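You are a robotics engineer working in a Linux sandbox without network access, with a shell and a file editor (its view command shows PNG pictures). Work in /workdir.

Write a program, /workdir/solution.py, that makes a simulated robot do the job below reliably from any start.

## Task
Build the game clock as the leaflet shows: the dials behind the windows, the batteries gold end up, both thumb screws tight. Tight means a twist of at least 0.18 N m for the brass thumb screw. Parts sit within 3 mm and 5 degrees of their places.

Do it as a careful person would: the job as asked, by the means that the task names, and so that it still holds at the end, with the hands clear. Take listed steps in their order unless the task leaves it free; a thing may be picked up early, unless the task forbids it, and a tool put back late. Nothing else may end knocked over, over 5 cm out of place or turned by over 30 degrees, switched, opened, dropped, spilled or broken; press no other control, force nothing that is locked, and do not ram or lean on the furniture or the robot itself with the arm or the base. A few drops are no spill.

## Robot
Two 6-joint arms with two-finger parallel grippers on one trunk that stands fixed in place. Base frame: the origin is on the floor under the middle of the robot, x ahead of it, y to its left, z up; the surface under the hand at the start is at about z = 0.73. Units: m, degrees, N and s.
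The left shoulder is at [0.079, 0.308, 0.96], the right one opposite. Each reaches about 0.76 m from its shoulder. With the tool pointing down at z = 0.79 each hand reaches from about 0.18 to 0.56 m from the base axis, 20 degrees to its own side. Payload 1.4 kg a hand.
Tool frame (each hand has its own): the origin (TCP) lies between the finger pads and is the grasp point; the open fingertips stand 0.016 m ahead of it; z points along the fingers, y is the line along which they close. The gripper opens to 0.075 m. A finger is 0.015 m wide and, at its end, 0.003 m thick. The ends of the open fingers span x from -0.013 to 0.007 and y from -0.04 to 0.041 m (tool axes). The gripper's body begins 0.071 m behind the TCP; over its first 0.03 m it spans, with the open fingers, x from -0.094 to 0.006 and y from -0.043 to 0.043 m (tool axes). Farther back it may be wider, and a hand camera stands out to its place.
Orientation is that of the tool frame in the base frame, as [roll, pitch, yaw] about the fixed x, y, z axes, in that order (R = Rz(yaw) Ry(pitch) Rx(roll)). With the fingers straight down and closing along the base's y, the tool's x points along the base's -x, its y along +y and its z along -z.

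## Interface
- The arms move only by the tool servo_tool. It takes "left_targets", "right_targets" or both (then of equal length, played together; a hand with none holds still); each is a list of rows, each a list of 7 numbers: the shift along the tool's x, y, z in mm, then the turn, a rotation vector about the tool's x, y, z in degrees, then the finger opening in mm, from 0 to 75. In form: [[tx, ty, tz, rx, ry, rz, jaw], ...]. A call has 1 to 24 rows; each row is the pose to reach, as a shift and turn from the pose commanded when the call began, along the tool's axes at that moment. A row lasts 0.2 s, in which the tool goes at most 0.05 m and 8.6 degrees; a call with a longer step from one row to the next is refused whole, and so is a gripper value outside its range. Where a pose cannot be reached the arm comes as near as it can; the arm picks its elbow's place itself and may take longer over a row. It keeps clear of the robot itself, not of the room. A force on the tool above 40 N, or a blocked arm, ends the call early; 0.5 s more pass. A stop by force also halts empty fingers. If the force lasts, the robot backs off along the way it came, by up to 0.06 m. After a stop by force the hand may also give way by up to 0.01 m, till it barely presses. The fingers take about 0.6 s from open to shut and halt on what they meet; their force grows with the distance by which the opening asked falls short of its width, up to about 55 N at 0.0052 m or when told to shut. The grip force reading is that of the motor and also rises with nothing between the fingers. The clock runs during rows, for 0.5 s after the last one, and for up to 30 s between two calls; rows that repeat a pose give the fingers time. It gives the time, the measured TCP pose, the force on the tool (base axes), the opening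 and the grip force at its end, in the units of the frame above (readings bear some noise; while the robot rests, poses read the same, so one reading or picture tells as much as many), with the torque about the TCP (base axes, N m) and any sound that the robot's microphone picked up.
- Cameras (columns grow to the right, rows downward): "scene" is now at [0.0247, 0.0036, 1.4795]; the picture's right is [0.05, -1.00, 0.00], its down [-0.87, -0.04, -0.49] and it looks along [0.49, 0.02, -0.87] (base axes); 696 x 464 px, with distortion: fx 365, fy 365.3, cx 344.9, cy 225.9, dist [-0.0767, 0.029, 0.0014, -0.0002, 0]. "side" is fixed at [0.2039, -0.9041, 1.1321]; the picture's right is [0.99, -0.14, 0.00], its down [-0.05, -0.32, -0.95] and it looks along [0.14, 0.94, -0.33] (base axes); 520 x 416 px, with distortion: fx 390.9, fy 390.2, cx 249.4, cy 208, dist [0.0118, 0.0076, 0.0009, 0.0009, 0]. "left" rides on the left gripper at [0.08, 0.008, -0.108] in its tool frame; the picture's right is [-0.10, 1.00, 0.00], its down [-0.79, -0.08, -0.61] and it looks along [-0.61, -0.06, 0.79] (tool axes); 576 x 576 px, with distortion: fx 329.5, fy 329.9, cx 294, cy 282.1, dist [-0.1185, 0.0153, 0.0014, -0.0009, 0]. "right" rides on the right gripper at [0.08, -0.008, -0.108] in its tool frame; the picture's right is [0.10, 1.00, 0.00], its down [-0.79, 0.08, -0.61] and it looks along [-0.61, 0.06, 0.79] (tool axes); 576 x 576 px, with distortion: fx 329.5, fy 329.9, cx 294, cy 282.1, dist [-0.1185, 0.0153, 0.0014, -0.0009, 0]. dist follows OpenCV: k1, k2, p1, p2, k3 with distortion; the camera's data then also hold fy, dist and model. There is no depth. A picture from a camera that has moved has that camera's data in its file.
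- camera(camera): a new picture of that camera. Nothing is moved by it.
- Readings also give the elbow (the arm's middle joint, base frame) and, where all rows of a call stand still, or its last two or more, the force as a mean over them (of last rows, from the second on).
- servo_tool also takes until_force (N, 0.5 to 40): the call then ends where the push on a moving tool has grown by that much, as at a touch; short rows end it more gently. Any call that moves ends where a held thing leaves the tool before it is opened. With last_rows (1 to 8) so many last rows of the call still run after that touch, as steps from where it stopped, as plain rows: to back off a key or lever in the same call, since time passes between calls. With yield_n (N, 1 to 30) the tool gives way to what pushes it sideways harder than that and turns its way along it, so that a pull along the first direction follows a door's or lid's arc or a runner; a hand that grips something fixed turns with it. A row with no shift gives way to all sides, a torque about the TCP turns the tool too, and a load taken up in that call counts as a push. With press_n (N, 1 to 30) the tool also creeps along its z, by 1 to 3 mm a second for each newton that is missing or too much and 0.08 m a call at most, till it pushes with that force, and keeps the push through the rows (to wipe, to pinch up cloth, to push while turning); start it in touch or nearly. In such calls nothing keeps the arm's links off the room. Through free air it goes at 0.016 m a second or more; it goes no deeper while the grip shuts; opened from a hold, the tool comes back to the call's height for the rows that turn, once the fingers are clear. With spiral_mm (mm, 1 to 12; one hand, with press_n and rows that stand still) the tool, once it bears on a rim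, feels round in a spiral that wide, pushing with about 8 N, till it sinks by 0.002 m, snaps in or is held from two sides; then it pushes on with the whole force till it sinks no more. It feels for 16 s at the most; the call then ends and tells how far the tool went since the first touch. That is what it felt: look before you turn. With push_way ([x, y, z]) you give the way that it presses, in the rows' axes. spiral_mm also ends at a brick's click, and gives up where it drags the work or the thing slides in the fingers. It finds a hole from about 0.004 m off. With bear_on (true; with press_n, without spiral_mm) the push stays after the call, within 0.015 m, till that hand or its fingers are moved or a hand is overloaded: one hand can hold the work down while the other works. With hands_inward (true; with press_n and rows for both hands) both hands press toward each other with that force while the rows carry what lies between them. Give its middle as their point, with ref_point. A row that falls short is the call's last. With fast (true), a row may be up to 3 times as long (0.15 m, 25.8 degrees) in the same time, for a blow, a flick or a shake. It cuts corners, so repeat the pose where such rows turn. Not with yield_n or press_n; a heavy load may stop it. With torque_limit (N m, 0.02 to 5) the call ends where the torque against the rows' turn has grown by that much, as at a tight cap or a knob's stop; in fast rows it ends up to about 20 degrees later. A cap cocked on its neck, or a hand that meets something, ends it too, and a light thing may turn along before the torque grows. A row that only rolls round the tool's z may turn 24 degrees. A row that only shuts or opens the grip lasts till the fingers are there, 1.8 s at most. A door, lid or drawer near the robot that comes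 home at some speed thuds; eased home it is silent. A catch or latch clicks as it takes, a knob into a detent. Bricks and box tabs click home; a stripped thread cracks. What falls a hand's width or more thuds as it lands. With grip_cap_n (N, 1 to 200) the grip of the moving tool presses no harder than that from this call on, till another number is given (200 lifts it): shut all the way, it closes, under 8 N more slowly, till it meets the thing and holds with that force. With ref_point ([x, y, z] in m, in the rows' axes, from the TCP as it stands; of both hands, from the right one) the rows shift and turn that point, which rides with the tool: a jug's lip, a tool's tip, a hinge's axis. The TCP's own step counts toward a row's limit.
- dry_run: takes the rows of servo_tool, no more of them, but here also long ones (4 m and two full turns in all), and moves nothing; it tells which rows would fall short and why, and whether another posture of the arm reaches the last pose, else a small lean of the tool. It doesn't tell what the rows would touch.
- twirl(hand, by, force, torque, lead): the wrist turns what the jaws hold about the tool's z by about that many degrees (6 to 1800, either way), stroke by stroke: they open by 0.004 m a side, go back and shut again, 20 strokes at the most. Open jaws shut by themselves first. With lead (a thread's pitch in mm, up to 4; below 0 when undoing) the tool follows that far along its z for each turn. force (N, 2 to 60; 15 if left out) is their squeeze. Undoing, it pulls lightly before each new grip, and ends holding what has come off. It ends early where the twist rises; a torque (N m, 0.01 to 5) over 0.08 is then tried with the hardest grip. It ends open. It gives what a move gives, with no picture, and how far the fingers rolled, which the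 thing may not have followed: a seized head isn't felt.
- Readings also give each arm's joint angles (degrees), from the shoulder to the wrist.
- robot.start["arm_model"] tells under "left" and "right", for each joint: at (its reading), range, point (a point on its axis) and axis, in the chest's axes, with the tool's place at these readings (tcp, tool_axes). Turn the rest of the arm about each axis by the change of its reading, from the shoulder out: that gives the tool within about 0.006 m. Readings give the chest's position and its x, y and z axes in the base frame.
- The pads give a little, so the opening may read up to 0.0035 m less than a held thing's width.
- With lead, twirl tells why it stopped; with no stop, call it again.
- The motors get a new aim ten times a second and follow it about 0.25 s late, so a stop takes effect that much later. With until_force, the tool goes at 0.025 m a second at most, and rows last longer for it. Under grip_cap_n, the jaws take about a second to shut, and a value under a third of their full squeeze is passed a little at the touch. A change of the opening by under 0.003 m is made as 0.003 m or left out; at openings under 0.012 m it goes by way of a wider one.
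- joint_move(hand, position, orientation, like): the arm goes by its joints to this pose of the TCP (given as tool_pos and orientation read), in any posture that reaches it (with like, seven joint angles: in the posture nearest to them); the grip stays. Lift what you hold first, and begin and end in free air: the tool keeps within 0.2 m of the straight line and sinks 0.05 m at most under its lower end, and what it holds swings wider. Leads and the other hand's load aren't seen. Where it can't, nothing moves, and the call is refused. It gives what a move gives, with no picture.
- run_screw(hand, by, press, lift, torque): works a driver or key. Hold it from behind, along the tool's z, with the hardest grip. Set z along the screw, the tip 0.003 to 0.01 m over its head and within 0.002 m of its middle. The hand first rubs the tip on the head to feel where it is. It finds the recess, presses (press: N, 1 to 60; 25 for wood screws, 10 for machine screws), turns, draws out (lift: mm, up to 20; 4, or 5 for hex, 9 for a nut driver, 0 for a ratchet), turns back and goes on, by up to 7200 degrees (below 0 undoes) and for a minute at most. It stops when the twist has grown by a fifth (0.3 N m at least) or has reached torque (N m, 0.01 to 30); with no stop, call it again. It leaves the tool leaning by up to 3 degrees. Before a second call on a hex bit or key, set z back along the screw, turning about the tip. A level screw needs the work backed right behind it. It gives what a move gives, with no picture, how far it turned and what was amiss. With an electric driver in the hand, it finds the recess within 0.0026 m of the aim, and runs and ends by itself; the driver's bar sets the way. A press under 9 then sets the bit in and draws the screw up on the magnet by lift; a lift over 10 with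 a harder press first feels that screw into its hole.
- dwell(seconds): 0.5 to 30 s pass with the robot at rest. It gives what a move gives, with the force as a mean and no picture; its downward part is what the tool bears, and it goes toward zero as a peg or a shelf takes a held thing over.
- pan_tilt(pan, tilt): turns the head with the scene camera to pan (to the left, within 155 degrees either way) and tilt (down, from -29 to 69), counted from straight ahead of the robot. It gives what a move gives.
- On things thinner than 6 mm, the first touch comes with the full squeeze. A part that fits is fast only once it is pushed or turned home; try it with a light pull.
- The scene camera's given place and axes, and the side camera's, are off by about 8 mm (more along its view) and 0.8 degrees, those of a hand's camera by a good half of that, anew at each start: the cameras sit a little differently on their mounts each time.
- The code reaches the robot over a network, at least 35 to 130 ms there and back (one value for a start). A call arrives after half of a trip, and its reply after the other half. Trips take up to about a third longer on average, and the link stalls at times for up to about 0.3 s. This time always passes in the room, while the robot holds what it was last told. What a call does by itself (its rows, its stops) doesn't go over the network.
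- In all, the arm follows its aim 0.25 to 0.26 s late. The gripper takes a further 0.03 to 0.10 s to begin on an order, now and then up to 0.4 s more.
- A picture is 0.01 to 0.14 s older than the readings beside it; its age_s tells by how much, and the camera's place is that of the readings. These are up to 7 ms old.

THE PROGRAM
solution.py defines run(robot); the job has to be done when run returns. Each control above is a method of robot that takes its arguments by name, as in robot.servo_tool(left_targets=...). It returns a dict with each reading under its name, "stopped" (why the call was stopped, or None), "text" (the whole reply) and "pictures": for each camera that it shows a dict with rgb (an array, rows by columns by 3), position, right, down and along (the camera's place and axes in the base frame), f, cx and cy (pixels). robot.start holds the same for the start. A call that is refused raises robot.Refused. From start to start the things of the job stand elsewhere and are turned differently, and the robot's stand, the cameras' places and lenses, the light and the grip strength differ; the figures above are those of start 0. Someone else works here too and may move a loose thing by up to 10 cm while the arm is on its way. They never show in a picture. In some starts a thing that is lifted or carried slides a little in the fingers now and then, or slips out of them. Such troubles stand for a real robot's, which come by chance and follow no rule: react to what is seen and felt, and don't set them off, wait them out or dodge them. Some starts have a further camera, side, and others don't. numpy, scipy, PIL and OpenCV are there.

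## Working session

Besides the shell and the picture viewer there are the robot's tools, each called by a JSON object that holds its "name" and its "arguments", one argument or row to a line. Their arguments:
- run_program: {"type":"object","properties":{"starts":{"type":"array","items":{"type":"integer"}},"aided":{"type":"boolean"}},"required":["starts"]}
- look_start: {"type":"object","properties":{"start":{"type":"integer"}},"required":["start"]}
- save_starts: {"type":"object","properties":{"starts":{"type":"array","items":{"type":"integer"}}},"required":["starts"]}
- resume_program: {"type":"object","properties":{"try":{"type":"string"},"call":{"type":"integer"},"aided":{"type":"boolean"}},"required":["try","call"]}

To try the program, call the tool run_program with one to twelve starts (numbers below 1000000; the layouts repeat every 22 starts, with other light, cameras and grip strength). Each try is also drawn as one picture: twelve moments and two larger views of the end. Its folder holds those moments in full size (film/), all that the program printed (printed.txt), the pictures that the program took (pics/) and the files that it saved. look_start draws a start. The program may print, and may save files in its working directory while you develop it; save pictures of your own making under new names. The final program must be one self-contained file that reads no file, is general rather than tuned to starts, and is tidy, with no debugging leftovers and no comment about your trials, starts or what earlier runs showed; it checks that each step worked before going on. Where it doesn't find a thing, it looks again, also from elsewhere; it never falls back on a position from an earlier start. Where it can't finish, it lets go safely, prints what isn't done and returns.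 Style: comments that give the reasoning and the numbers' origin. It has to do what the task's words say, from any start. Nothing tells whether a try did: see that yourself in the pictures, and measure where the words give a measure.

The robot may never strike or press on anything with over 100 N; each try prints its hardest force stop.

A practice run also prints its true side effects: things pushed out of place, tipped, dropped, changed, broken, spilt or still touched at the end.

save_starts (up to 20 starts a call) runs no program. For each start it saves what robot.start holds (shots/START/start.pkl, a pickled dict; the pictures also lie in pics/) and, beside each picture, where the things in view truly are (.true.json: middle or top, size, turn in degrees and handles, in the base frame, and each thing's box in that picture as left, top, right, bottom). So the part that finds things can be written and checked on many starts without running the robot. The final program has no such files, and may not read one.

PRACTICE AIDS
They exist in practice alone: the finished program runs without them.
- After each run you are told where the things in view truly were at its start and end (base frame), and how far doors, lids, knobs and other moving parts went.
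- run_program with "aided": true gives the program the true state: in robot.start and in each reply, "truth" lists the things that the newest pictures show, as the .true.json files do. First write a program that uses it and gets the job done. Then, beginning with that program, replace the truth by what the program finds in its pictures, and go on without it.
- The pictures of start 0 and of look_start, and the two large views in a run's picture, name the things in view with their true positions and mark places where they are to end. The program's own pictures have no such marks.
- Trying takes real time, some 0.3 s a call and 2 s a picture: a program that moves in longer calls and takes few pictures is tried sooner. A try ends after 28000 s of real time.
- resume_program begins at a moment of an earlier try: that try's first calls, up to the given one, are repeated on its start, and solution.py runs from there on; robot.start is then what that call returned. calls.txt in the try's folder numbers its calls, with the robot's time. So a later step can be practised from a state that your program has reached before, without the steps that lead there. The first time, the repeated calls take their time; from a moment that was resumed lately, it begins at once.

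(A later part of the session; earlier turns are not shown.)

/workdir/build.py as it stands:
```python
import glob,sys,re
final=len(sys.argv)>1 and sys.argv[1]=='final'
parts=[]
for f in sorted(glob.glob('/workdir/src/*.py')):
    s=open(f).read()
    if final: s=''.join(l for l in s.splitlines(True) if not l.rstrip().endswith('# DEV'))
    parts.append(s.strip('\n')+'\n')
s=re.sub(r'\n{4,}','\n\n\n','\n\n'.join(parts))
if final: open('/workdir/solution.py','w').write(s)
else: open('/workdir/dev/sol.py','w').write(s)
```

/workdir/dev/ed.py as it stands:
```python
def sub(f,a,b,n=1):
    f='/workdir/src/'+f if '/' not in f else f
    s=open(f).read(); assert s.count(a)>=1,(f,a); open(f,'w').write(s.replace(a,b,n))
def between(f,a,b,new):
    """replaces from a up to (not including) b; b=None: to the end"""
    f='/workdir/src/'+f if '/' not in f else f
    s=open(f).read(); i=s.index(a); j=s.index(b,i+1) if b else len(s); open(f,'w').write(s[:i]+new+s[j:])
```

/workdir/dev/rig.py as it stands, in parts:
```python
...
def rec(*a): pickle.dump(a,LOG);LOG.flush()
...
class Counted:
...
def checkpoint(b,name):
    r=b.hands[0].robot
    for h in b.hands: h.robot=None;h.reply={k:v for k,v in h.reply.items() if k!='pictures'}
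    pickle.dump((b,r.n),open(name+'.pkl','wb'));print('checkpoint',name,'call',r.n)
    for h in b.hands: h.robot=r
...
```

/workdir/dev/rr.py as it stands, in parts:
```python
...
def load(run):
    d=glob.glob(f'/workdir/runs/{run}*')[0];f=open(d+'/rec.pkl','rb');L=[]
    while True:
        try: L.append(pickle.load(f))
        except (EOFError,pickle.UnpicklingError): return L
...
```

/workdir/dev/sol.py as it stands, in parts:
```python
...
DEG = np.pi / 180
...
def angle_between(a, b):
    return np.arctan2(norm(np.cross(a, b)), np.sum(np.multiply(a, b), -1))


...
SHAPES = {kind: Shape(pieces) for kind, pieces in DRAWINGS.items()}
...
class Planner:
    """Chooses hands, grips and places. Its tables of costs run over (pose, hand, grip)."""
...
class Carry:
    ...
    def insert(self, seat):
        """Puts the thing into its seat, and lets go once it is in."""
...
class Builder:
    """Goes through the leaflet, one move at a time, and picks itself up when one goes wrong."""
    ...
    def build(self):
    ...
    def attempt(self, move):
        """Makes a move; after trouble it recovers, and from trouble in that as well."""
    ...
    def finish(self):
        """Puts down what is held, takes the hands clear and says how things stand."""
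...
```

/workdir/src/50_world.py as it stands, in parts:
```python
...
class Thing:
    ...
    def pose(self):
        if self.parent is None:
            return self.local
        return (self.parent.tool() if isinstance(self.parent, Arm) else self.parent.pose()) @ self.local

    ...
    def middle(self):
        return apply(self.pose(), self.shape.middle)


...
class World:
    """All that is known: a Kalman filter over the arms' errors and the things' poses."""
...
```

```bash
cd /workdir; cat src/85_job.py; cat dev/rig.py; cat dev/vw.py; cat dev/fake.py; cat dev/ed.py
```

```text
# ------------------------------------------------------------------------------------ job

class Builder:
    """Goes through the leaflet, one move at a time, and picks itself up when one goes wrong."""
    PATIENCE = 12  # moves, good or bad, that one step of the leaflet may take

    def __init__(self, robot):
        self.world = World(robot.start)
        self.hands = [Hand(robot, self.world, arm) for arm in self.world.arms]
        self.scout, self.planner = Scout(self.world, self.hands), Planner(self.world, self.hands)
        self.seats = self.planner.seats
        self.active = self.hands[0]  # the hand that moved last
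        self.site = None  # where the case is to go, and the parts that are in the way there
        self.closed = 0  # the number of seats that are shut in, the top's included

    def use(self, hand):
        """Gives the table to one hand."""
        self.active = next(other for other in self.hands if other is not hand)
        self.active.park()
        self.active = hand
        return hand

    def todo(self):
        return [seat for seat in self.seats[self.closed:] if seat.thing is None]

    def loose(self):
        seated = [seat.thing for seat in self.seats]
        return [t for t in self.world.things if t.kind in PINCHES and t.kind != "case" and t not in seated]

    # -- finding things

    def missing(self, seats):
        """The kinds of which fewer have been seen twice than these seats need."""
        kinds = [seat.kind for seat in seats]
        known = [t.kind for t in self.loose() if (t.parent if t.kind == "pane" and not t.root() else t).belief > 1]
        cases = [self.world.case] if self.world.case else self.world.named("case")
        return {kind for kind in kinds if known.count(kind) < kinds.count(kind)} | \
            (set() if any(case.belief > 1 for case in cases) else {"case"})

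    def survey(self):
        """Looks over the table with both hands in turn, until all parts are known and a further
        picture would add less than about 250 square cm."""
        for hand in self.hands:
            hand.grip(0)
            hand.look()
        gains = [np.inf]
        for turns in range(10):
            hand = self.use(self.hands[turns % 2])
            gains += [self.scout.sweep(hand) for _ in range(4)]
            if turns and not self.missing(self.seats) and max(gains[-5], gains[-1]) < 45:
                break

    def nearest_hand(self, point):
        return min(self.hands, key=lambda hand: norm(hand.arm.base[:3, 3] - point)
                   - 0.1 * (hand is self.active) + (hand.held() is not None))

    def inspect(self, thing, **options):
        """Looks at a thing from elsewhere, with the hand that is nearer. Tells if it showed."""
        return self.scout.inspect(self.use(self.nearest_hand(thing.middle())), thing, **options)

    def seek(self, seats):
        """Looks for what these seats lack: first again at what was seen but once, then over the
        table, beginning where it has been forgotten."""
        for thing in list(self.world.children(None)):
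            if thing.belief == 1 and thing in self.world.things and thing.kind in self.missing(seats):
                self.inspect(thing)
        for turns in range(6):
            if not self.missing(seats):
                return
            if turns == 2:
                self.scout.covered[:] = 0
            hand = self.use(self.hands[(self.hands.index(self.active) + (turns > 0)) % 2])
            for _ in range(3):
                if self.missing(seats):
                    self.scout.sweep(hand)
        if self.missing(seats):
            raise Trouble("not found: " + ", ".join(self.missing(seats)))

    def choose_case(self):
        """Settles which thing is the case, and makes sure which side its windows are on."""
        self.seek([])
        case = self.world.named("case")[0]
        for _ in range(4):
            if case.facing < 3 and case in self.world.things:
                self.inspect(case)
        say("facing %.1f" % case.facing)  # DEV
        if case not in self.world.things or case.facing < 1:
            raise Trouble("the case's windows can't be made out")
        self.world.case = case

    # -- moving things

    def carry(self, thing, plan, seat=None):
        """Makes the next move of a plan (cost, Move). Tells whether that reached the goal."""
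        cost, move = plan
        if not np.isfinite(cost):
            raise Trouble(f"there is no way to bring the {thing.kind} to its place", thing)
        say(thing.kind, move.hand.arm.name, "cost %.1f" % cost, move.end, "tilt %.0f/%.0f" % tuple(angle_between(np.array([move.start @ move.tool, move.goal @ move.tool])[:, :3, 2], -Z) / DEG), "skew %.0f" % (norm(gap(move.tool, move.approach)[3:]) / DEG), "t", move.hand.reply["time_s"])  # DEV
        self.use(move.hand)
        carry = Carry(self.world, move, thing)
        if not thing.root():
            try:
                carry.pick()
            except Trouble:
                thing.failures.append(move.start @ move.approach)
                raise
        if seat and move.end is not None:
            carry.insert(seat)
        else:
            carry.put()
        return move.end is not None

    def set_down(self, thing):
        """Puts what a hand holds on the table, wherever there is room."""
        anywhere = np.zeros((1, 2, len(self.planner.grips[thing.kind].tool)))
        self.carry(thing, self.planner.plan(thing, thing.pose()[None], anywhere, aside=True))

    def choose_site(self):
        """The case mostly stands too far out for the hands to work in it."""
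        if not self.closed:
            self.site = self.planner.site(self.world.case, self.todo(), self.loose())
            say("site", self.site and (np.round(self.site[0][:2, 3], 3), round(np.arctan2(self.site[0][1, 0], self.site[0][0, 0]) / DEG), [t.kind for t in self.site[1]]))  # DEV
        return self.site is not None

    def move_case(self):
        case, planner, (site, blockers) = self.world.case, self.planner, self.site
        self.site = None
        if blockers:
            thing = blockers[0]
            seat = next(seat for seat in self.seats if seat.kind == thing.kind)
            if thing in self.world.things:
                self.carry(thing, planner.plan(thing, *planner.puts(thing, seat, site), [(case.shape, site)], True))
            self.site = site, blockers[1:]
        elif not self.carry(case, planner.plan(case, *planner.picks(case, site))):
            self.site = site, []

    def install(self, seat):
        """Makes one move toward filling a seat."""
        self.seek([seat])
        things = [t for t in self.loose() if t.kind == seat.kind]
        things = [t for t in things if t.root()] or things
        plans = [self.planner.plan(t, *self.planner.puts(t, seat, self.world.case.pose())) for t in things]
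        best = np.argmin([plan[0] + 3 * (t.belief < 2) for t, plan in zip(things, plans)])
        if not np.isfinite(plans[best][0]) and not things[best].root() and self.choose_site():
            return
        if self.carry(things[best], plans[best], seat):
            self.confirm(seat)

    def confirm(self, seat):
        """Looks whether a part sits in its seat; if not, it is a loose part again."""
        world, thing = self.world, seat.thing
        self.active.look()
        if thing.seen < world.pictures and not thing.hidden:
            self.inspect(thing, distance=0.17)
        off = seat.misfit(world.case, thing)
        say("  seated", thing.seen == world.pictures, thing.hidden, thing.belief, off)  # DEV
        # Along the line of sight a picture is good to about 3 mm.
        if thing.belief <= 0 or norm(off[:2]) > 3 * MM or off[2] > 4 * MM or norm(off[3:]) > 5 * DEG:
            seat.thing = None
            world.attach(thing, None)
            raise Trouble(f"the {thing.kind} is not in its seat", thing)
        if all(other.kind != seat.kind for other in self.todo()):
            world.sought.discard(seat.kind)
            for spare in [t for t in self.loose() if t.kind == seat.kind]:
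                world.forget(spare)
        if seat.kind == "top":
            self.close_case(seat)

    def close_case(self, seat):
        """From here on the case and its top are one thing, and nothing inside shows."""
        world, case = self.world, self.world.case
        for thing in world.children(case):
            world.forget(thing)
        case.kind, case.shape = "closed case", SHAPES["closed case"]
        world.sought = world.sought - {"case"} | {"closed case"}
        self.closed = self.seats.index(seat) + 1

    def tighten(self, seat):
        hand, tool, poses = self.planner.stroke(seat.thing)
        say("twirl", hand.arm.name, "tilt %.0f" % (angle_between(tool[:3, 2], -Z) / DEG), "stroke", 15 * len(poses) - 15, "t", hand.reply["time_s"])  # DEV
        Twirl(self.world, seat, self.use(hand), tool, poses).run()

    # -- when something goes wrong

    def recover(self, trouble):
        """Backs off, and finds out where things are now."""
        world, hand, suspect = self.world, self.active, trouble.thing
        if hand.lost_hold():
            suspect, hand.load = hand.held(), 0
            print(f"The {suspect.kind} was dropped.")
            self.scout.forget(suspect.middle(), 0.25)
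            if suspect is world.case:
                world.reset(suspect, pose(suspect.pose()[:3, :3], (*suspect.pose()[:2, 3], TABLE)), spread(10, 3))
                suspect.belief = 1
            else:
                world.forget(suspect)
        if hand.arm.tool()[2, 3] < TABLE + 0.2:
            hand.rise(0.07)
        if suspect is not None and not suspect.root():
            self.scout.forget(suspect.middle(), 0.15)
            if suspect.kind == "pane" and suspect in world.things:
                suspect = suspect.parent
            for _ in range(2):
                if suspect not in world.things or self.inspect(suspect):
                    break
            else:
                suspect.belief = min(suspect.belief, 1) - 1
                if suspect.parent is None and suspect is not world.case:
                    world.forget(suspect)

    # -- the whole job

    def next_step(self):
        """The name of the first step that is still to do, and a function that makes one move of it."""
        world = self.world
        for seat in self.seats[self.closed:]:
            if seat.thing and seat.thing.belief <= 0:
                print(f"The {seat.kind} has come out again.")
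                world.forget(seat.thing)
                world.sought.add(seat.kind)
                seat.thing = None
        if world.case is None:
            return "finding the case", lambda: (self.choose_case(), self.choose_site())
        todo, held = self.todo(), self.active.held()
        if held and (self.site or not todo or held.kind != todo[0].kind) and not (self.site and held is world.case):
            return f"putting down the {held.kind}", lambda: self.set_down(held)
        if world.case.belief < 2:
            return "finding the case", lambda: self.seek([])
        if self.site:
            return "placing the case", self.move_case
        if todo:
            return f"the {todo[0].kind} (part {self.seats.index(todo[0]) + 1})", lambda: self.install(todo[0])
        for seat in self.seats[-2:]:
            if seat.twist < Twirl.NEEDED:
                return f"tightening screw {self.seats.index(seat) - 8}", lambda: self.tighten(seat)
        return None, None

    def build(self):
        tries = {}
        while (step := self.next_step())[0]:
            name, move = step
            tries[name] = tries.get(name, 0) + 1
            if tries[name] > self.PATIENCE:
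                print(f"Giving up on {name}.")
                return
            self.mark(name)  # DEV
            self.attempt(move)

    def attempt(self, move):
        """Makes a move; after trouble it recovers, and from trouble in that as well."""
        for _ in range(3):
            try:
                return move()
            except Trouble as trouble:
                print(f"Trouble: {trouble}.")
                move = lambda trouble=trouble: self.recover(trouble)

    def finish(self):
        """Puts down what is held, takes the hands clear and says how things stand."""
        for hand in self.hands:
            if hand.held():
                self.attempt(lambda: self.set_down(hand.held()))
        for hand in sorted(self.hands, key=lambda hand: hand is not self.active):
            self.active = hand
            self.attempt(hand.park)
        undone = [f"the {seat.kind} is not in" for seat in self.todo()]
        undone += ["a screw is not tight" for seat in self.seats[-2:] if seat.thing and seat.twist < Twirl.NEEDED]
        twists = " and ".join(f"{seat.twist:.2f}" for seat in self.seats[-2:])
        print("Not done: " + "; ".join(undone) if undone else f"The clock is built; its screws took {twists} N m.")

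    def mark(self, *a):  # DEV
        pass  # DEV


def run(robot):
    builder = Builder(robot)
    builder.attempt(builder.survey)
    builder.build()
    builder.finish()
"""development wrapper: logs everything for replay, saves checkpoints for resume_program"""
import sys,pickle,time,cv2,numpy as np,traceback,glob,os
sys.path.insert(0,'/workdir/dev')
import sol
from sol import *
np.set_printoptions(precision=2,suppress=True,linewidth=200)
LOG=open('rec.pkl','wb')
def rec(*a): pickle.dump(a,LOG);LOG.flush()
def hlog(self,what,*a):
    if what=='read': rec('read',{k:v for k,v in a[0].items() if k!='pictures'})
    elif what=='look':
        p=dict(a[0]);p['rgb']=cv2.imencode('.png',p['rgb'])[1];rec('look',self.arm.name,p,[x.side.copy() for x in self.world.arms],pickle.dumps((self.world.arms,self.world.things,self.world.P[:72+6*22,:72+6*22].copy(),self.world.pictures)))
    else: rec(what,self.arm.name,*a)
Hand.log=hlog
class Counted:
    def __init__(s,robot,n=0): s.robot,s.n,s.start,s.Refused=robot,n,robot.start,robot.Refused
    def __getattr__(s,k):
        def f(**kw):
            s.n+=1;return getattr(s.robot,k)(**kw)
        return f
def checkpoint(b,name):
    r=b.hands[0].robot
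    for h in b.hands: h.robot=None;h.reply={k:v for k,v in h.reply.items() if k!='pictures'}
    pickle.dump((b,r.n),open(name+'.pkl','wb'));print('checkpoint',name,'call',r.n)
    for h in b.hands: h.robot=r
def restore(robot,path):
    b,n=pickle.load(open(path,'rb'));r=Counted(robot,n)
    for h in b.hands: h.robot=r
    for t in b.world.things: t.shape=SHAPES[t.kind]
    old=b.seats;b.planner=Planner(b.world,b.hands);b.seats=b.planner.seats
    for s,o in zip(b.seats,old): s.thing=o.thing
    return b
def begin(robot):
    rec('start',robot.start)
    return Builder(Counted(robot))
"""vw.py run idx... : re-digests logged looks from their snapshots. idx may be n or n:x0,y0,size (crop)"""
from rr import *
def looks(run): return [x for x in load(run) if x[0]=='look']
def redo(x,log=True):
    arms,things,P,n=pickle.loads(x[4]);w=World.__new__(World);w.arms,w.things,w.pictures=arms,things,n
    for t in things: t.shape=SHAPES[t.kind]
    w.P=np.zeros((72+240,)*2);w.P[:len(P),:len(P)]=P;w.ground=Ground(arms);w.rng=np.random.default_rng(0)
    if log: w.note=lambda arm,view,k,f,tag:f and print('     %s %s sc %.2f sup %.2f ag %.2f sp %.2f sh %.2f'%(k,tag,f.score,f.support,f.agree,f.spill,f.share),f.motion/np.repeat((MM,DEG),3))
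    a=w.arms[x[1]=='right'];p=pic(x[2]);return w,a,w.digest(a,p),p
def tile(ims,n=3):
    ims=ims+[0*ims[0]]*(-len(ims)%n) if len(ims)>n else ims
    return np.vstack([np.hstack(ims[i:i+n]) for i in range(0,len(ims),n)])
if __name__=='__main__':
    L=looks(sys.argv[1]);print(len(L),'looks');ims=[];raw='raw' in sys.argv;quiet='q' in sys.argv
    for s in sys.argv[2:]:
        if s in('raw','q'): continue
        i,*c=s.split(':');print('look',i);w,a,v,p=redo(L[int(i)],not quiet)
        x0,y0,n=map(int,c[0].split(',')) if c else (0,0,576);k=576/n
        im=cv2.resize(bright(p['rgb'],v.exposure),None,fx=k,fy=k,interpolation=cv2.INTER_CUBIC) if raw else draw(w,a,v,p['rgb'],k)
        ims.append(cv2.resize(im[int(y0*k):int(y0*k)+(576 if c else 480),int(x0*k):int(x0*k)+576],(576,576 if c else 480)))
    save('a',tile(ims))
import pickle,numpy as np,sys,os
os.chdir('/tmp');sys.path.insert(0,'/workdir')
import solution
class R:
    class Refused(Exception): pass
    def __init__(s): s.start=pickle.load(open('/workdir/shots/4/start.pkl','rb'));s.r=dict(s.start);s.T={}
    def put(s,h,T): s.T[h]=T;s.r[h+'_tool_pos']=T[:3,3];s.r[h+'_orientation']=solution.Rotation.from_matrix(T[:3,:3]).as_euler('xyz',degrees=True);return s.r
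    def joint_move(s,hand,position,orientation): return s.put(hand,solution.pose(solution.Rotation.from_euler('xyz',orientation,degrees=True).as_matrix(),position))
    def servo_tool(s,**k):
        h='left' if 'left_targets' in k else 'right';r=np.array(k[h+'_targets'][-1]);return s.put(h,s.T[h]@solution.nudge(r[:6]*np.repeat((1e-3,np.pi/180),3)))
    def camera(s,camera): return s.start
solution.run(R())
def sub(f,a,b,n=1):
    f='/workdir/src/'+f if '/' not in f else f
    s=open(f).read(); assert s.count(a)>=1,(f,a); open(f,'w').write(s.replace(a,b,n))
def between(f,a,b,new):
    """replaces from a up to (not including) b; b=None: to the end"""
    f='/workdir/src/'+f if '/' not in f else f
    s=open(f).read(); i=s.index(a); j=s.index(b,i+1) if b else len(s); open(f,'w').write(s[:i]+new+s[j:])
```

```bash
cd /workdir; python - <<'E'
import sys; sys.path.insert(0,'dev')
from ed import *
between('/workdir/dev/rig.py','def checkpoint(b,name):',None,'''def checkpoint(b,name):
    r=b.hands[0].robot
    for h in b.hands: h.robot=None;h.reply={k:v for k,v in h.reply.items() if k!='pictures'}
    pickle.dump((b,r.n),open('c%d.pkl'%r.n,'wb'));print('== %s | call %d look %d t %.0f cpu %.0f'%(name,r.n,b.world.pictures,b.active.reply['time_s'],time.process_time()))
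    for h in b.hands: h.robot=r
Builder.mark=checkpoint
def restore(robot,path):
    b,n=pickle.load(open(path,'rb'));r=Counted(robot,n) if robot else None
    for h in b.hands: h.robot=r
    for t in b.world.things: t.shape=SHAPES[t.kind]
    old=b.seats;b.planner=Planner(b.world,b.hands);b.seats=b.planner.seats
    for s,o in zip(b.seats,old): s.thing,s.twist=o.thing,o.twist
    return b
def begin(robot):
    rec('start',robot.start)
    return Builder(Counted(robot))
def inventory(b):
    for t in b.world.things:
        T=t.pose();print('  ',t.kind,t.belief,np.round(t.middle()*1000),'yaw %.0f tilt %.0f'%(np.arctan2(T[1,0],T[0,0])/DEG,angle_between(T[:3,2],Z)/DEG))
def whole(robot):
    b=begin(robot);b.attempt(b.survey);inventory(b);b.build();b.finish();checkpoint(b,'end')
def onward(robot,path):
    b=restore(robot,path);b.build();b.finish();checkpoint(b,'end')
''')
sub('/workdir/dev/rig.py',"pickle.dumps((self.world.arms,self.world.things,self.world.P[:72+6*22,:72+6*22].copy(),self.world.pictures))","pickle.dumps((self.world.arms,self.world.things,self.world.P[:72+6*26,:72+6*26].astype(float),self.world.pictures,self.world.case,self.world.sought))")
sub('/workdir/dev/vw.py',"arms,things,P,n=pickle.loads(x[4]);w=World.__new__(World);w.arms,w.things,w.pictures=arms,things,n","w=World.__new__(World);w.arms,w.things,P,w.pictures,w.case,w.sought=pickle.loads(x[4]);arms,things=w.arms,w.things")
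E
cat dev/rr.py; python build.py; python build.py final; (cd /tmp; time timeout 400 python /workdir/dev/fake.py 2>&1 | tail -30); df -h /workdir | tail -1; du -sh runs
```

```text
"""reading and replaying rec.pkl"""
import os; os.environ['OMP_NUM_THREADS']='1'; os.environ['OPENBLAS_NUM_THREADS']='1'
import pickle,glob
from rp import *
def load(run):
    d=glob.glob(f'/workdir/runs/{run}*')[0];f=open(d+'/rec.pkl','rb');L=[]
    while True:
        try: L.append(pickle.load(f))
        except (EOFError,pickle.UnpicklingError): return L
def pic(p): return dict(p,rgb=cv2.imdecode(p['rgb'],1))
def play(run,each=None,log=False,limit=999,L=None):
    L=L or load(run);w=World(L[0][1]);n=0
    if log: w.note=lambda arm,view,k,f,tag:f and print('     %s %s sc %.2f sup %.2f ag %.2f sp %.2f sh %.2f'%(k,tag,f.score,f.support,f.agree,f.spill,f.share))
    for x in L:
        if x[0]=='read':
            for a in w.arms: q=a.q;a.read(x[1]);w.moved(a,norm(a.q-q))
        if x[0]=='look':
            a=w.arms[x[1]=='right'];p=pic(x[2])
            for b,s in zip(w.arms,x[3]): b.side=s
            if log: print('view',n)
            v=w.digest(a,p);n+=1
            if each: each(w,a,v,p)
            if n>=limit: break
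    return w
def gmap(w):
    g=w.ground;im=np.zeros(g.SIZE+(3,),np.uint8);im[g.room>0]=(60,60,60);im[g.inside>0]=(0,90,90);im[g.bare>0]=(0,160,160);im[(g.strange>0)&(g.bare==0)]+=np.uint8((90,0,0));im[g.free<0,2]=220
    im=cv2.resize(im,None,fx=3,fy=3,interpolation=0)
    for t in w.things:
        p=(apply(t.pose(),t.shape.body)[:,1::-1]-g.CORNER[::-1])/g.CELL*3+1
        cv2.polylines(im,[cv2.convexHull(p.astype(np.int32))],True,(255,255,0))
    return np.ascontiguousarray(im[::-1,::-1])
Trouble: not found: case.
Trouble: not found: case.
Trouble: not found: case.
Trouble: not found: case.
Trouble: not found: case.
Trouble: not found: case.
Trouble: not found: case.
Trouble: not found: case.
Trouble: not found: case.
Trouble: not found: case.
Trouble: not found: case.
Trouble: not found: case.
Giving up on finding the case.
Not done: the pane is not in; the movement is not in; the movement is not in; the rocker is not in; the battery is not in; the battery is not in; the top is not in; the black plunger is not in; the white plunger is not in; the screw is not in; the screw is not in
/dev/vda        252G  3.8G   78G   5% /
1.8G	runs
real	5m24.360s
user	6m12.823s
sys	0m7.020s
```

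```bash
cd /workdir; cat > dev/runner.py <<'E'
import os; os.environ['OMP_NUM_THREADS']='1'; os.environ['OPENBLAS_NUM_THREADS']='1'
import sys; sys.path.insert(0,'/workdir/dev')
from rig import *
def run(robot): whole(robot)
E
cp dev/runner.py solution.py
```

```text
(no output)
```

{"name": "run_program", "arguments": {
  "starts": [0,3,4]
}}

```text
start 0: the program crashed; ended at 200 s after 78 calls; force stops 0; side effects: none; picture: runs/028_start0/film.png
truly, at the start (base frame, m): wooden clock case middle [0.52, -0.025, 0.782], turned -93.0 degrees; clear dial pane middle [0.498, 0.262, 0.778], turned -110.0 degrees; clock movement middle [0.393, 0.336, 0.768], turned -1.0 degrees; blue battery middle [0.491, 0.139, 0.755], turned 164.0 degrees; black clock plunger middle [0.336, 0.451, 0.75], turned -176.0 degrees; clock movement middle [0.55, -0.243, 0.768], turned 63.0 degrees; blue battery middle [0.243, -0.35, 0.755], turned -173.0 degrees; white clock plunger middle [0.35, -0.141, 0.75], turned 53.0 degrees; orange rocker bar middle [0.277, 0.116, 0.734], turned 38.0 degrees; wooden clock top middle [0.661, -0.282, 0.745], turned -98.0 degrees; brass thumb screw middle [0.382, 0.117, 0.739], turned -160.0 degrees; brass thumb screw middle [0.427, -0.243, 0.739], turned -70.0 degrees; small parts holder middle [0.31, -0.33, 0.741], turned -90.0 degrees; small parts holder middle [0.31, 0.27, 0.741], turned -90.0 degrees; rocker rest middle [0.345, -0.03, 0.736], turned -90.0 degrees; pane holder middle [0.498, 0.261, 0.74], turned -110.0 degrees
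truly, at the end (base frame, m): wooden clock case middle [0.52, -0.025, 0.782], turned -93.0 degrees; clear dial pane middle [0.498, 0.262, 0.778], turned -110.0 degrees; clock movement middle [0.393, 0.336, 0.768], turned -1.0 degrees; blue battery middle [0.491, 0.139, 0.755], turned 164.0 degrees; black clock plunger middle [0.336, 0.451, 0.75], turned -176.0 degrees; clock movement middle [0.55, -0.243, 0.768], turned 63.0 degrees; blue battery middle [0.243, -0.35, 0.755], turned -173.0 degrees; white clock plunger middle [0.35, -0.141, 0.75], turned 53.0 degrees; orange rocker bar middle [0.277, 0.116, 0.734], turned 38.0 degrees; wooden clock top middle [0.661, -0.282, 0.745], turned -98.0 degrees; brass thumb screw middle [0.382, 0.117, 0.739], turned -160.0 degrees; brass thumb screw middle [0.427, -0.243, 0.739], turned -70.0 degrees; rocker rest middle [0.345, -0.03, 0.736], turned -90.0 degrees; game clock leaflet middle [0.731, 0.091, 0.863], turned -89.0 degrees; small parts holder middle [0.31, -0.33, 0.741], turned -90.0 degrees; pane holder middle [0.498, 0.261, 0.74], turned -110.0 degrees
 69 tilt 0
   pane 4 [495. 256. 778.] yaw 69 tilt 1
   rocker 4 [272. 114. 734.] yaw -143 tilt 0
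   battery 3 [ 230. -353.  755.] yaw -61 tilt 0
== finding the case | call 78 look 30 t 200 cpu 37
facing 47.6
Traceback (most recent call last):
AttributeError: 'tuple' object has no attribute 'shape'

During handling of the above exception, another exception occurred:

Traceback (most recent call last):
  File "solution.py", line 4, in run
    def run(robot): whole(robot)
                    ~~~~~^^^^^^^
  File "/workdir/dev/rig.py", line 41, in whole
    b=begin(robot);b.attempt(b.survey);inventory(b);b.build();b.finish();checkpoint(b,'end')
                                                    ~~~~~~~^^
  File "/workdir/dev/sol.py", line 2497, in build
    self.attempt(move)
    ~~~~~~~~~~~~^^^^^^
  File "/workdir/dev/sol.py", line 2503, in attempt
    return move()
  File "/workdir/dev/sol.py", line 2473, in <lambda>
    return "finding the case", lambda: (self.choose_case(), self.choose_site())
                                                            ~~~~~~~~~~~~~~~~^^
  File "/workdir/dev/sol.py", line 2372, in choose_site
    say("site", self.site and (np.round(self.site[0][:2, 3], 3), round(np.arctan2(self.site[0][1, 0], self.site[0][0, 0]) / DEG), [t.kind for t in self.site[1]]))  # DEV
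    ~~~^^^^^^^^^^^^^^^^^^^^^^^^^^^^^^^^^^^^^^^^^^^^^^^^^^^^^^^^^^^^^^^^^^^^^^^^^^^^^^^^^^^^^^^^^^^^^^^^^^^^^^^^^^^^^^^^^^^^^^^^^^^^^^^^^^^^^^^^^^^^^^^^^^^^^^^^^^^
  File "/workdir/dev/sol.py", line 23, in say
    print(*[np.round(x / np.repeat((MM, DEG), 3), 1).tolist() if np.shape(x) == (6,) else x for x in a])  # DEV
                                                                 ~~~~~~~~^^^
ValueError: setting an array element with a sequence. The requested array has an inhomogeneous shape after 1 dimensions. The detected shape was (3,) + inhomogeneous part.

start 3: the program crashed; ended at 284 s after 110 calls; force stops 0; side effects: none; picture: runs/028_start3/film.png
truly, at the start (base frame, m): wooden clock case middle [0.508, 0.263, 0.782], turned -171.0 degrees; clear dial pane middle [0.525, 0.548, 0.778], turned -84.0 degrees; clock movement middle [0.214, 0.256, 0.768], turned 139.0 degrees; blue battery middle [0.263, 0.435, 0.755], turned 70.0 degrees; black clock plunger middle [0.364, 0.335, 0.75], turned 86.0 degrees; clock movement middle [0.314, -0.222, 0.768], turned -97.0 degrees; blue battery middle [0.364, 0.251, 0.755], turned -81.0 degrees; white clock plunger middle [0.213, 0.031, 0.75], turned -130.0 degrees; orange rocker bar middle [0.282, 0.126, 0.734], turned -109.0 degrees; wooden clock top middle [0.502, 0.055, 0.745], turned 52.0 degrees; brass thumb screw middle [0.343, 0.517, 0.739], turned -139.0 degrees; brass thumb screw middle [0.347, 0.009, 0.739], turned 133.0 degrees; small parts holder middle [0.26, -0.03, 0.741], turned -90.0 degrees; rocker rest middle [0.295, 0.27, 0.736], turned -90.0 degrees; small parts holder middle [0.26, 0.57, 0.741], turned -90.0 degrees
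truly, at the end (base frame, m): wooden clock case middle [0.508, 0.263, 0.782], turned -171.0 degrees; clear dial pane middle [0.525, 0.548, 0.778], turned -84.0 degrees; clock movement middle [0.214, 0.256, 0.768], turned 139.0 degrees; blue battery middle [0.263, 0.435, 0.755], turned 70.0 degrees; black clock plunger middle [0.364, 0.335, 0.75], turned 86.0 degrees; clock movement middle [0.314, -0.222, 0.768], turned -97.0 degrees; blue battery middle [0.364, 0.251, 0.755], turned -81.0 degrees; white clock plunger middle [0.213, 0.031, 0.75], turned -130.0 degrees; orange rocker bar middle [0.282, 0.126, 0.734], turned -109.0 degrees; wooden clock top middle [0.502, 0.055, 0.745], turned 52.0 degrees; brass thumb screw middle [0.343, 0.517, 0.739], turned -139.0 degrees; brass thumb screw middle [0.347, 0.009, 0.739], turned 133.0 degrees; small parts holder middle [0.26, 0.57, 0.741], turned -90.0 degrees; rocker rest middle [0.295, 0.27, 0.736], turned -90.0 degrees
   movement 4 [ 301. -225.  768.] yaw -97 tilt 0
   movement 2 [200. 254. 768.] yaw 140 tilt 0
   white plunger 1 [201.  29. 750.] yaw 5 tilt 0
== finding the case | call 110 look 42 t 284 cpu 49
facing 13.3
Traceback (most recent call last):
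AttributeError: 'tuple' object has no attribute 'shape'

During handling of the above exception, another exception occurred:

Traceback (most recent call last):
  File "solution.py", line 4, in run
    def run(robot): whole(robot)
                    ~~~~~^^^^^^^
  File "/workdir/dev/rig.py", line 41, in whole
    b=begin(robot);b.attempt(b.survey);inventory(b);b.build();b.finish();checkpoint(b,'end')
                                                    ~~~~~~~^^
  File "/workdir/dev/sol.py", line 2497, in build
    self.attempt(move)
    ~~~~~~~~~~~~^^^^^^
  File "/workdir/dev/sol.py", line 2503, in attempt
    return move()
  File "/workdir/dev/sol.py", line 2473, in <lambda>
    return "finding the case", lambda: (self.choose_case(), self.choose_site())
                                                            ~~~~~~~~~~~~~~~~^^
  File "/workdir/dev/sol.py", line 2372, in choose_site
    say("site", self.site and (np.round(self.site[0][:2, 3], 3), round(np.arctan2(self.site[0][1, 0], self.site[0][0, 0]) / DEG), [t.kind for t in self.site[1]]))  # DEV
    ~~~^^^^^^^^^^^^^^^^^^^^^^^^^^^^^^^^^^^^^^^^^^^^^^^^^^^^^^^^^^^^^^^^^^^^^^^^^^^^^^^^^^^^^^^^^^^^^^^^^^^^^^^^^^^^^^^^^^^^^^^^^^^^^^^^^^^^^^^^^^^^^^^^^^^^^^^^^^^
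  File "/workdir/dev/sol.py", line 23, in say
    print(*[np.round(x / np.repeat((MM, DEG), 3), 1).tolist() if np.shape(x) == (6,) else x for x in a])  # DEV
                                                                 ~~~~~~~~^^^
ValueError: setting an array element with a sequence. The requested array has an inhomogeneous shape after 1 dimensions. The detected shape was (3,) + inhomogeneous part.

start 4: the program crashed; ended at 122 s after 46 calls; force stops 0; side effects: none; picture: runs/028_start4/film.png
truly, at the start (base frame, m): wooden clock case middle [0.49, 0.108, 0.782], turned -91.0 degrees; clear dial pane middle [0.512, 0.359, 0.778], turned -95.0 degrees; clock movement middle [0.32, 0.229, 0.768], turned -27.0 degrees; blue battery middle [0.249, 0.305, 0.755], turned -123.0 degrees; black clock plunger middle [0.581, 0.224, 0.75], turned -90.0 degrees; clock movement middle [0.589, -0.026, 0.768], turned -131.0 degrees; blue battery middle [0.56, 0.104, 0.755], turned -31.0 degrees; white clock plunger middle [0.401, -0.19, 0.75], turned 169.0 degrees; orange rocker bar middle [0.277, 0.084, 0.734], turned 117.0 degrees; wooden clock top middle [0.509, -0.229, 0.745], turned -90.0 degrees; brass thumb screw middle [0.405, 0.265, 0.739], turned 79.0 degrees; brass thumb screw middle [0.605, -0.164, 0.739], turned -30.0 degrees; rocker rest middle [0.345, 0.07, 0.736], turned -90.0 degrees; small parts holder middle [0.31, -0.23, 0.741], turned -90.0 degrees; small parts holder middle [0.31, 0.37, 0.741], turned -90.0 degrees; pane holder middle [0.513, 0.359, 0.74], turned -95.0 degrees
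truly, at the end (base frame, m): wooden clock case middle [0.49, 0.108, 0.782], turned -91.0 degrees; clear dial pane middle [0.512, 0.359, 0.778], turned -95.0 degrees; clock movement middle [0.32, 0.229, 0.768], turned -27.0 degrees; blue battery middle [0.249, 0.305, 0.755], turned -123.0 degrees; black clock plunger middle [0.581, 0.224, 0.75], turned -90.0 degrees; clock movement middle [0.589, -0.026, 0.768], turned -131.0 degrees; blue battery middle [0.56, 0.104, 0.755], turned -31.0 degrees; white clock plunger middle [0.401, -0.19, 0.75], turned 169.0 degrees; orange rocker bar middle [0.277, 0.084, 0.734], turned 117.0 degrees; wooden clock top middle [0.509, -0.229, 0.745], turned -90.0 degrees; brass thumb screw middle [0.405, 0.265, 0.739], turned 79.0 degrees; brass thumb screw middle [0.605, -0.164, 0.739], turned -30.0 degrees; rocker rest middle [0.345, 0.07, 0.736], turned -90.0 degrees; small parts holder middle [0.31, 0.37, 0.741], turned -90.0 degrees; game clock leaflet middle [0.759, 0.088, 0.863], turned -90.0 degrees; small parts holder middle [0.31, -0.23, 0.741], turned -90.0 degrees
lt 0
   movement 4 [586. -34. 768.] yaw -133 tilt 0
   black plunger 4 [583. 216. 750.] yaw 21 tilt 0
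   battery 3 [560.  97. 755.] yaw 15 tilt 0
== finding the case | call 46 look 18 t 122 cpu 28
facing 7.7
Traceback (most recent call last):
AttributeError: 'tuple' object has no attribute 'shape'

During handling of the above exception, another exception occurred:

Traceback (most recent call last):
  File "solution.py", line 4, in run
    def run(robot): whole(robot)
                    ~~~~~^^^^^^^
  File "/workdir/dev/rig.py", line 41, in whole
    b=begin(robot);b.attempt(b.survey);inventory(b);b.build();b.finish();checkpoint(b,'end')
                                                    ~~~~~~~^^
  File "/workdir/dev/sol.py", line 2497, in build
    self.attempt(move)
    ~~~~~~~~~~~~^^^^^^
  File "/workdir/dev/sol.py", line 2503, in attempt
    return move()
  File "/workdir/dev/sol.py", line 2473, in <lambda>
    return "finding the case", lambda: (self.choose_case(), self.choose_site())
                                                            ~~~~~~~~~~~~~~~~^^
  File "/workdir/dev/sol.py", line 2372, in choose_site
    say("site", self.site and (np.round(self.site[0][:2, 3], 3), round(np.arctan2(self.site[0][1, 0], self.site[0][0, 0]) / DEG), [t.kind for t in self.site[1]]))  # DEV
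    ~~~^^^^^^^^^^^^^^^^^^^^^^^^^^^^^^^^^^^^^^^^^^^^^^^^^^^^^^^^^^^^^^^^^^^^^^^^^^^^^^^^^^^^^^^^^^^^^^^^^^^^^^^^^^^^^^^^^^^^^^^^^^^^^^^^^^^^^^^^^^^^^^^^^^^^^^^^^^^
  File "/workdir/dev/sol.py", line 23, in say
    print(*[np.round(x / np.repeat((MM, DEG), 3), 1).tolist() if np.shape(x) == (6,) else x for x in a])  # DEV
                                                                 ~~~~~~~~^^^
ValueError: setting an array element with a sequence. The requested array has an inhomogeneous shape after 1 dimensions. The detected shape was (3,) + inhomogeneous part.
```

```bash
cd /workdir; cat dev/pl.py; cat dev/layouts.py; cat dev/rp.py; ls dev; ls runs/028_start3; cat runs/028_start3/printed.txt | head -30
```

```text
"""planner feasibility on surveyed worlds"""
from rr import *
def dry(b,verbose=True):
    w,P=b.world,b.planner;case=w.named('case')[0];loose=[t for t in w.things if t.kind in PINCHES and t.kind!='case'];out=[]
    def carry(t,goals,puts,ghosts=()):
        s=''
        for i in range(4):
            c,m=P.plan(t,*((goals,puts) if goals is not None else puts()),ghosts)
            if not np.isfinite(c): return s+'INF',None
            tool=m.start@m.tool;t2=m.goal@m.tool
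            s+='%s%.1f(%d/%d) '%(m.hand.arm.name[0],c,angle_between(tool[:3,2],-Z)/DEG,angle_between(t2[:3,2],-Z)/DEG)
            w.reset(t,m.goal,spread(1,1))
            if m.end is not None or ghosts: return s,m
        return s+'LOOP',None
    for n,seat in enumerate(P.seats):
        C=[t for t in loose if t.kind==seat.kind]
        if not C: out.append(seat.kind+' none');continue
        def cost(t): return P.plan(t,*P.puts(t,seat,case,case.pose()))[0]
        if n==0 or not np.isfinite(min(map(cost,C))):
            r=P.site(case,P.seats[n:],loose)
            if r:
                T,bl=r;out.append('site %s yaw %.0f cost %.1f (stay %.1f)'%(T[:2,3],np.degrees(np.arctan2(T[1,0],T[0,0])),P.dev[1].min(),P.dev[1][0]))
                for t in bl:
                    s=next(s for s in P.seats if s.kind==t.kind);out.append('aside '+t.kind+' '+carry(t,*P.puts(t,s,case,T),[(case.shape,T)])[0])
                out.append('case '+carry(case,*P.picks(case,T))[0])
            else: out.append('stay %.1f'%P.dev[1][0])
        t=min(C,key=cost);s,m=carry(t,None,lambda:P.puts(t,seat,case,case.pose()));out.append(seat.kind[:5]+' '+s)
        loose.remove(t);w.reset(t,case.pose()@seat.local,spread(.1,.1),case)
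    return out
if __name__=='__main__':
  for r in sys.argv[1:]:
    b=pickle.load(open(f'/workdir/runs/{r}/survey.pkl','rb'))[0];s=int(r.split('start')[1]);t0=time.time()
    print(r,compare(b.world,s,False));im=gmap(b.world)
    print('   ','| '.join(dry(b)),'%.0fs'%(time.time()-t0))
import json,numpy as np,pickle
SHORT={'wooden clock case':'case','clear dial pane':'pane','clock movement':'movement','blue battery':'battery','black clock plunger':'black','white clock plunger':'white','orange rocker bar':'rocker','wooden clock top':'top','brass thumb screw':'screw','small parts holder':'holder','rocker rest':'rest','pane holder':'stand'}
def layout(s):
    d={}
    for st in [s%22,s%22+22,s%22+44]:
        for c in ['scene','left','right','side']:
            try: t=json.load(open(f'/workdir/shots/{st}/pics/000_{c}.true.json'))
            except: continue
            for th in t['things']:
                if th['name'] not in SHORT: continue
                k=SHORT[th['name']]
                if not any(kk[0]==k and np.linalg.norm(np.subtract(kk[1],th['centre']))<0.01 for kk in d): d[(k,tuple(th['centre']))]=th
    return sorted([(k[0],np.array(k[1]),th['yaw'],th['tilt']) for k,th in d.items()],key=lambda t:t[0])
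"""replay old-style logs through the World"""
import sys,glob,pickle,time,cv2,numpy as np
from sol import *
import sol
from layouts import layout
np.set_printoptions(precision=2,suppress=True,linewidth=200)
K={'black':'black plunger','white':'white plunger','rest':'rocker rest','stand':'pane holder'}
BANDS=np.array([.25,.8,.55,.5,.45,.35])*DEG
def save(f,im): cv2.imwrite('/workdir/v/'+f+'.png',np.ascontiguousarray(im[...,::-1]))
def bright(rgb,ex): return np.clip((rgb/(ex*2.3))**.7*255,0,255).astype(np.uint8)
def draw(w,arm,view,rgb,s=1,box=None):
    im=cv2.resize(bright(rgb,view.exposure),None,fx=s,fy=s,interpolation=cv2.INTER_CUBIC)
    for t in w.things:
        T=inv(arm.camera())@t.pose();m=view.marks(t.shape,T,w.scene(arm,t));uv=arm.lens.project(apply(T,m[0]))
        for u,v in uv: cv2.circle(im,(int(((u+.5)*s-.5)*16),int(((v+.5)*s-.5)*16)),8,(255,0,255) if t.seen==w.pictures else (255,255,0),-1,cv2.LINE_AA,4)
        if len(uv): cv2.putText(im,t.kind,tuple((uv.mean(0)*s).astype(int)),0,.4,(255,255,255))
    if arm.gauged:
      T=inv(arm.eye())
      for u,v in arm.lens.project(apply(T,arm.finger_marks(T)[0])): cv2.circle(im,(int(((u+.5)*s-.5)*16),int(((v+.5)*s-.5)*16)),8,(0,255,0),-1,cv2.LINE_AA,4)
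    return im
def labels(view): return np.array(list(PAINT.values())+[(90,0,90)],np.uint8)[view.labels]
def compare(w,s,verbose=True,L=None):
    L=L or layout(s);used=[];bad=[]
    prs=[(t.middle(),c) for k,c,_,_ in L for t in w.named(K.get(k,k)) if norm(t.middle()-c)<.03]
    G=np.eye(4)
    if len(prs)>2:
        A,B=np.array(prs).transpose(1,0,2)
        for _ in range(3):
            a,b=A-A.mean(0),B-B.mean(0);R=about(Z,np.arctan2(np.cross(a,b)[:,2].sum(),(a*b)[:,:2].sum()));G=pose(R,(B.mean(0)-R@A.mean(0))*(1,1,0))
            e=norm(apply(G,A)-B);m=e<max(2.5*np.median(e),.002);A,B=A[m],B[m]
    for k,c,yaw,tilt in L:
        k=K.get(k,k);C=[t for t in w.named(k)]
        t=min(C,key=lambda t:norm(t.middle()-c)) if C else None
        if t is None or norm(t.middle()-c)>.03: bad.append('MISS %s'%k);continue
        used.append(t);T=G@t.pose();y=np.degrees(np.arctan2(T[1,0],T[0,0]));per=360 if k in('case','movement') else 180
        dy=0 if k in ROUND else (y-yaw+per/2)%per-per/2;dt=np.degrees(angle_between(T[:3,2],Z))-tilt;d=(apply(G,t.middle())-c)*1000
        line='%s %s yaw %.1f tilt %.1f b%d'%(k,np.round(d,1),dy,dt,t.belief)
        if verbose: print('  ',line)
        elif norm(d)>3 or abs(dy)>2 or abs(dt)>4: bad.append(line)
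    bad+=['FALSE %s %s b%d'%(t.kind,t.middle(),t.belief) for t in w.things if t not in used]
    return bad
def replay(run,each=None,log=False,limit=999):
    S,L=pickle.load(open(glob.glob(f'/workdir/runs/{run}*')[0]+'/log.pkl','rb'));w=World(S);n=0
    if log: w.note=lambda arm,view,t,T,*a:print('     ',t.kind,np.round(a[:4],2),a[4] and 'new')
    for name,k,r,cmd in L:
        if 'time_s' in r:
            for a in w.arms:
                q=a.q;a.read(r);w.moved(a,norm(a.q-q));a.side=np.clip(np.nan_to_num(solve(a.base,pose(cmd[a.name][1],cmd[a.name][0]))-a.q)/BANDS*2,-1,1)
        if name=='camera' and k['camera']!='scene':
            a=w.arms[k['camera']=='right'];p=r['pictures'][a.name]
            if log: print('view',n)
            v=w.digest(a,p);n+=1
            if each: each(w,a,v,p)
            if n>=limit: break
    return w
if __name__=='__main__':
    ims=[];t0=time.time()
    w=replay('004',lambda w,a,v,p:ims.append(np.hstack([draw(w,a,v,p['rgb'])[:390],labels(v)[:390:2,::2].repeat(2,0)])),log=True,limit=6)
    print(time.time()-t0);print(compare(w,4));print(w.arms[0].errors[0]/DEG,w.arms[0].errors[5]*np.r_[[1000]*3,[57.3]*3],w.arms[0].gauged)
    save('a',np.vstack([np.hstack(ims[i:i+2]) for i in(0,2,4)]))
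006_start26.pnp
006_start4.pnp
006_start48.pnp
V4.pkl
V7.pkl
__pycache__
cal.py
ed.py
edge0.py
fake.py
fitdim.py
geo0.py
hyp.py
kin0.py
lay_all.py
layouts.py
pl.py
rig.py
rp.py
rr.py
runner.py
sh.py
sh2.py
sheet.py
sol.py
t1.py
t10.py
t11.py
t12.py
t13.py
t2.py
t20.py
t21.py
t22.py
t23.py
t24.py
t25.py
t3.py
t30.py
t31.py
t32.py
t33.py
t4.py
t5.py
t6.py
t7.py
t8.py
t9.py
vw.py
x.py
zm.py
c110.pkl
calls.txt
film
film.png
pics
printed.txt
rec.pkl
solution.py
   top 4 [489.  53. 744.] yaw -128 tilt 0
   pane holder 4 [512. 546. 740.] yaw 95 tilt 0
   pane 4 [511. 546. 778.] yaw 95 tilt 1
   holder 4 [247. -32. 741.] yaw -90 tilt 0
   rocker rest 4 [281. 268. 736.] yaw -90 tilt 0
   battery 4 [249. 433. 755.] yaw -58 tilt 0
   screw 4 [330. 515. 739.] yaw 154 tilt 68
   screw 4 [334.   6. 739.] yaw 4 tilt 62
   black plunger 4 [352. 333. 750.] yaw 20 tilt 0
   rocker 4 [268. 123. 736.] yaw 71 tilt 90
   case 4 [495. 262. 783.] yaw -171 tilt 0
   holder 4 [246. 569. 741.] yaw -90 tilt 0
   movement 4 [ 301. -225.  768.] yaw -97 tilt 0
   movement 2 [200. 254. 768.] yaw 140 tilt 0
   white plunger 1 [201.  29. 750.] yaw 5 tilt 0
== finding the case | call 110 look 42 t 284 cpu 49
facing 13.3
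Traceback (most recent call last):
AttributeError: 'tuple' object has no attribute 'shape'

During handling of the above exception, another exception occurred:

Traceback (most recent call last):
```

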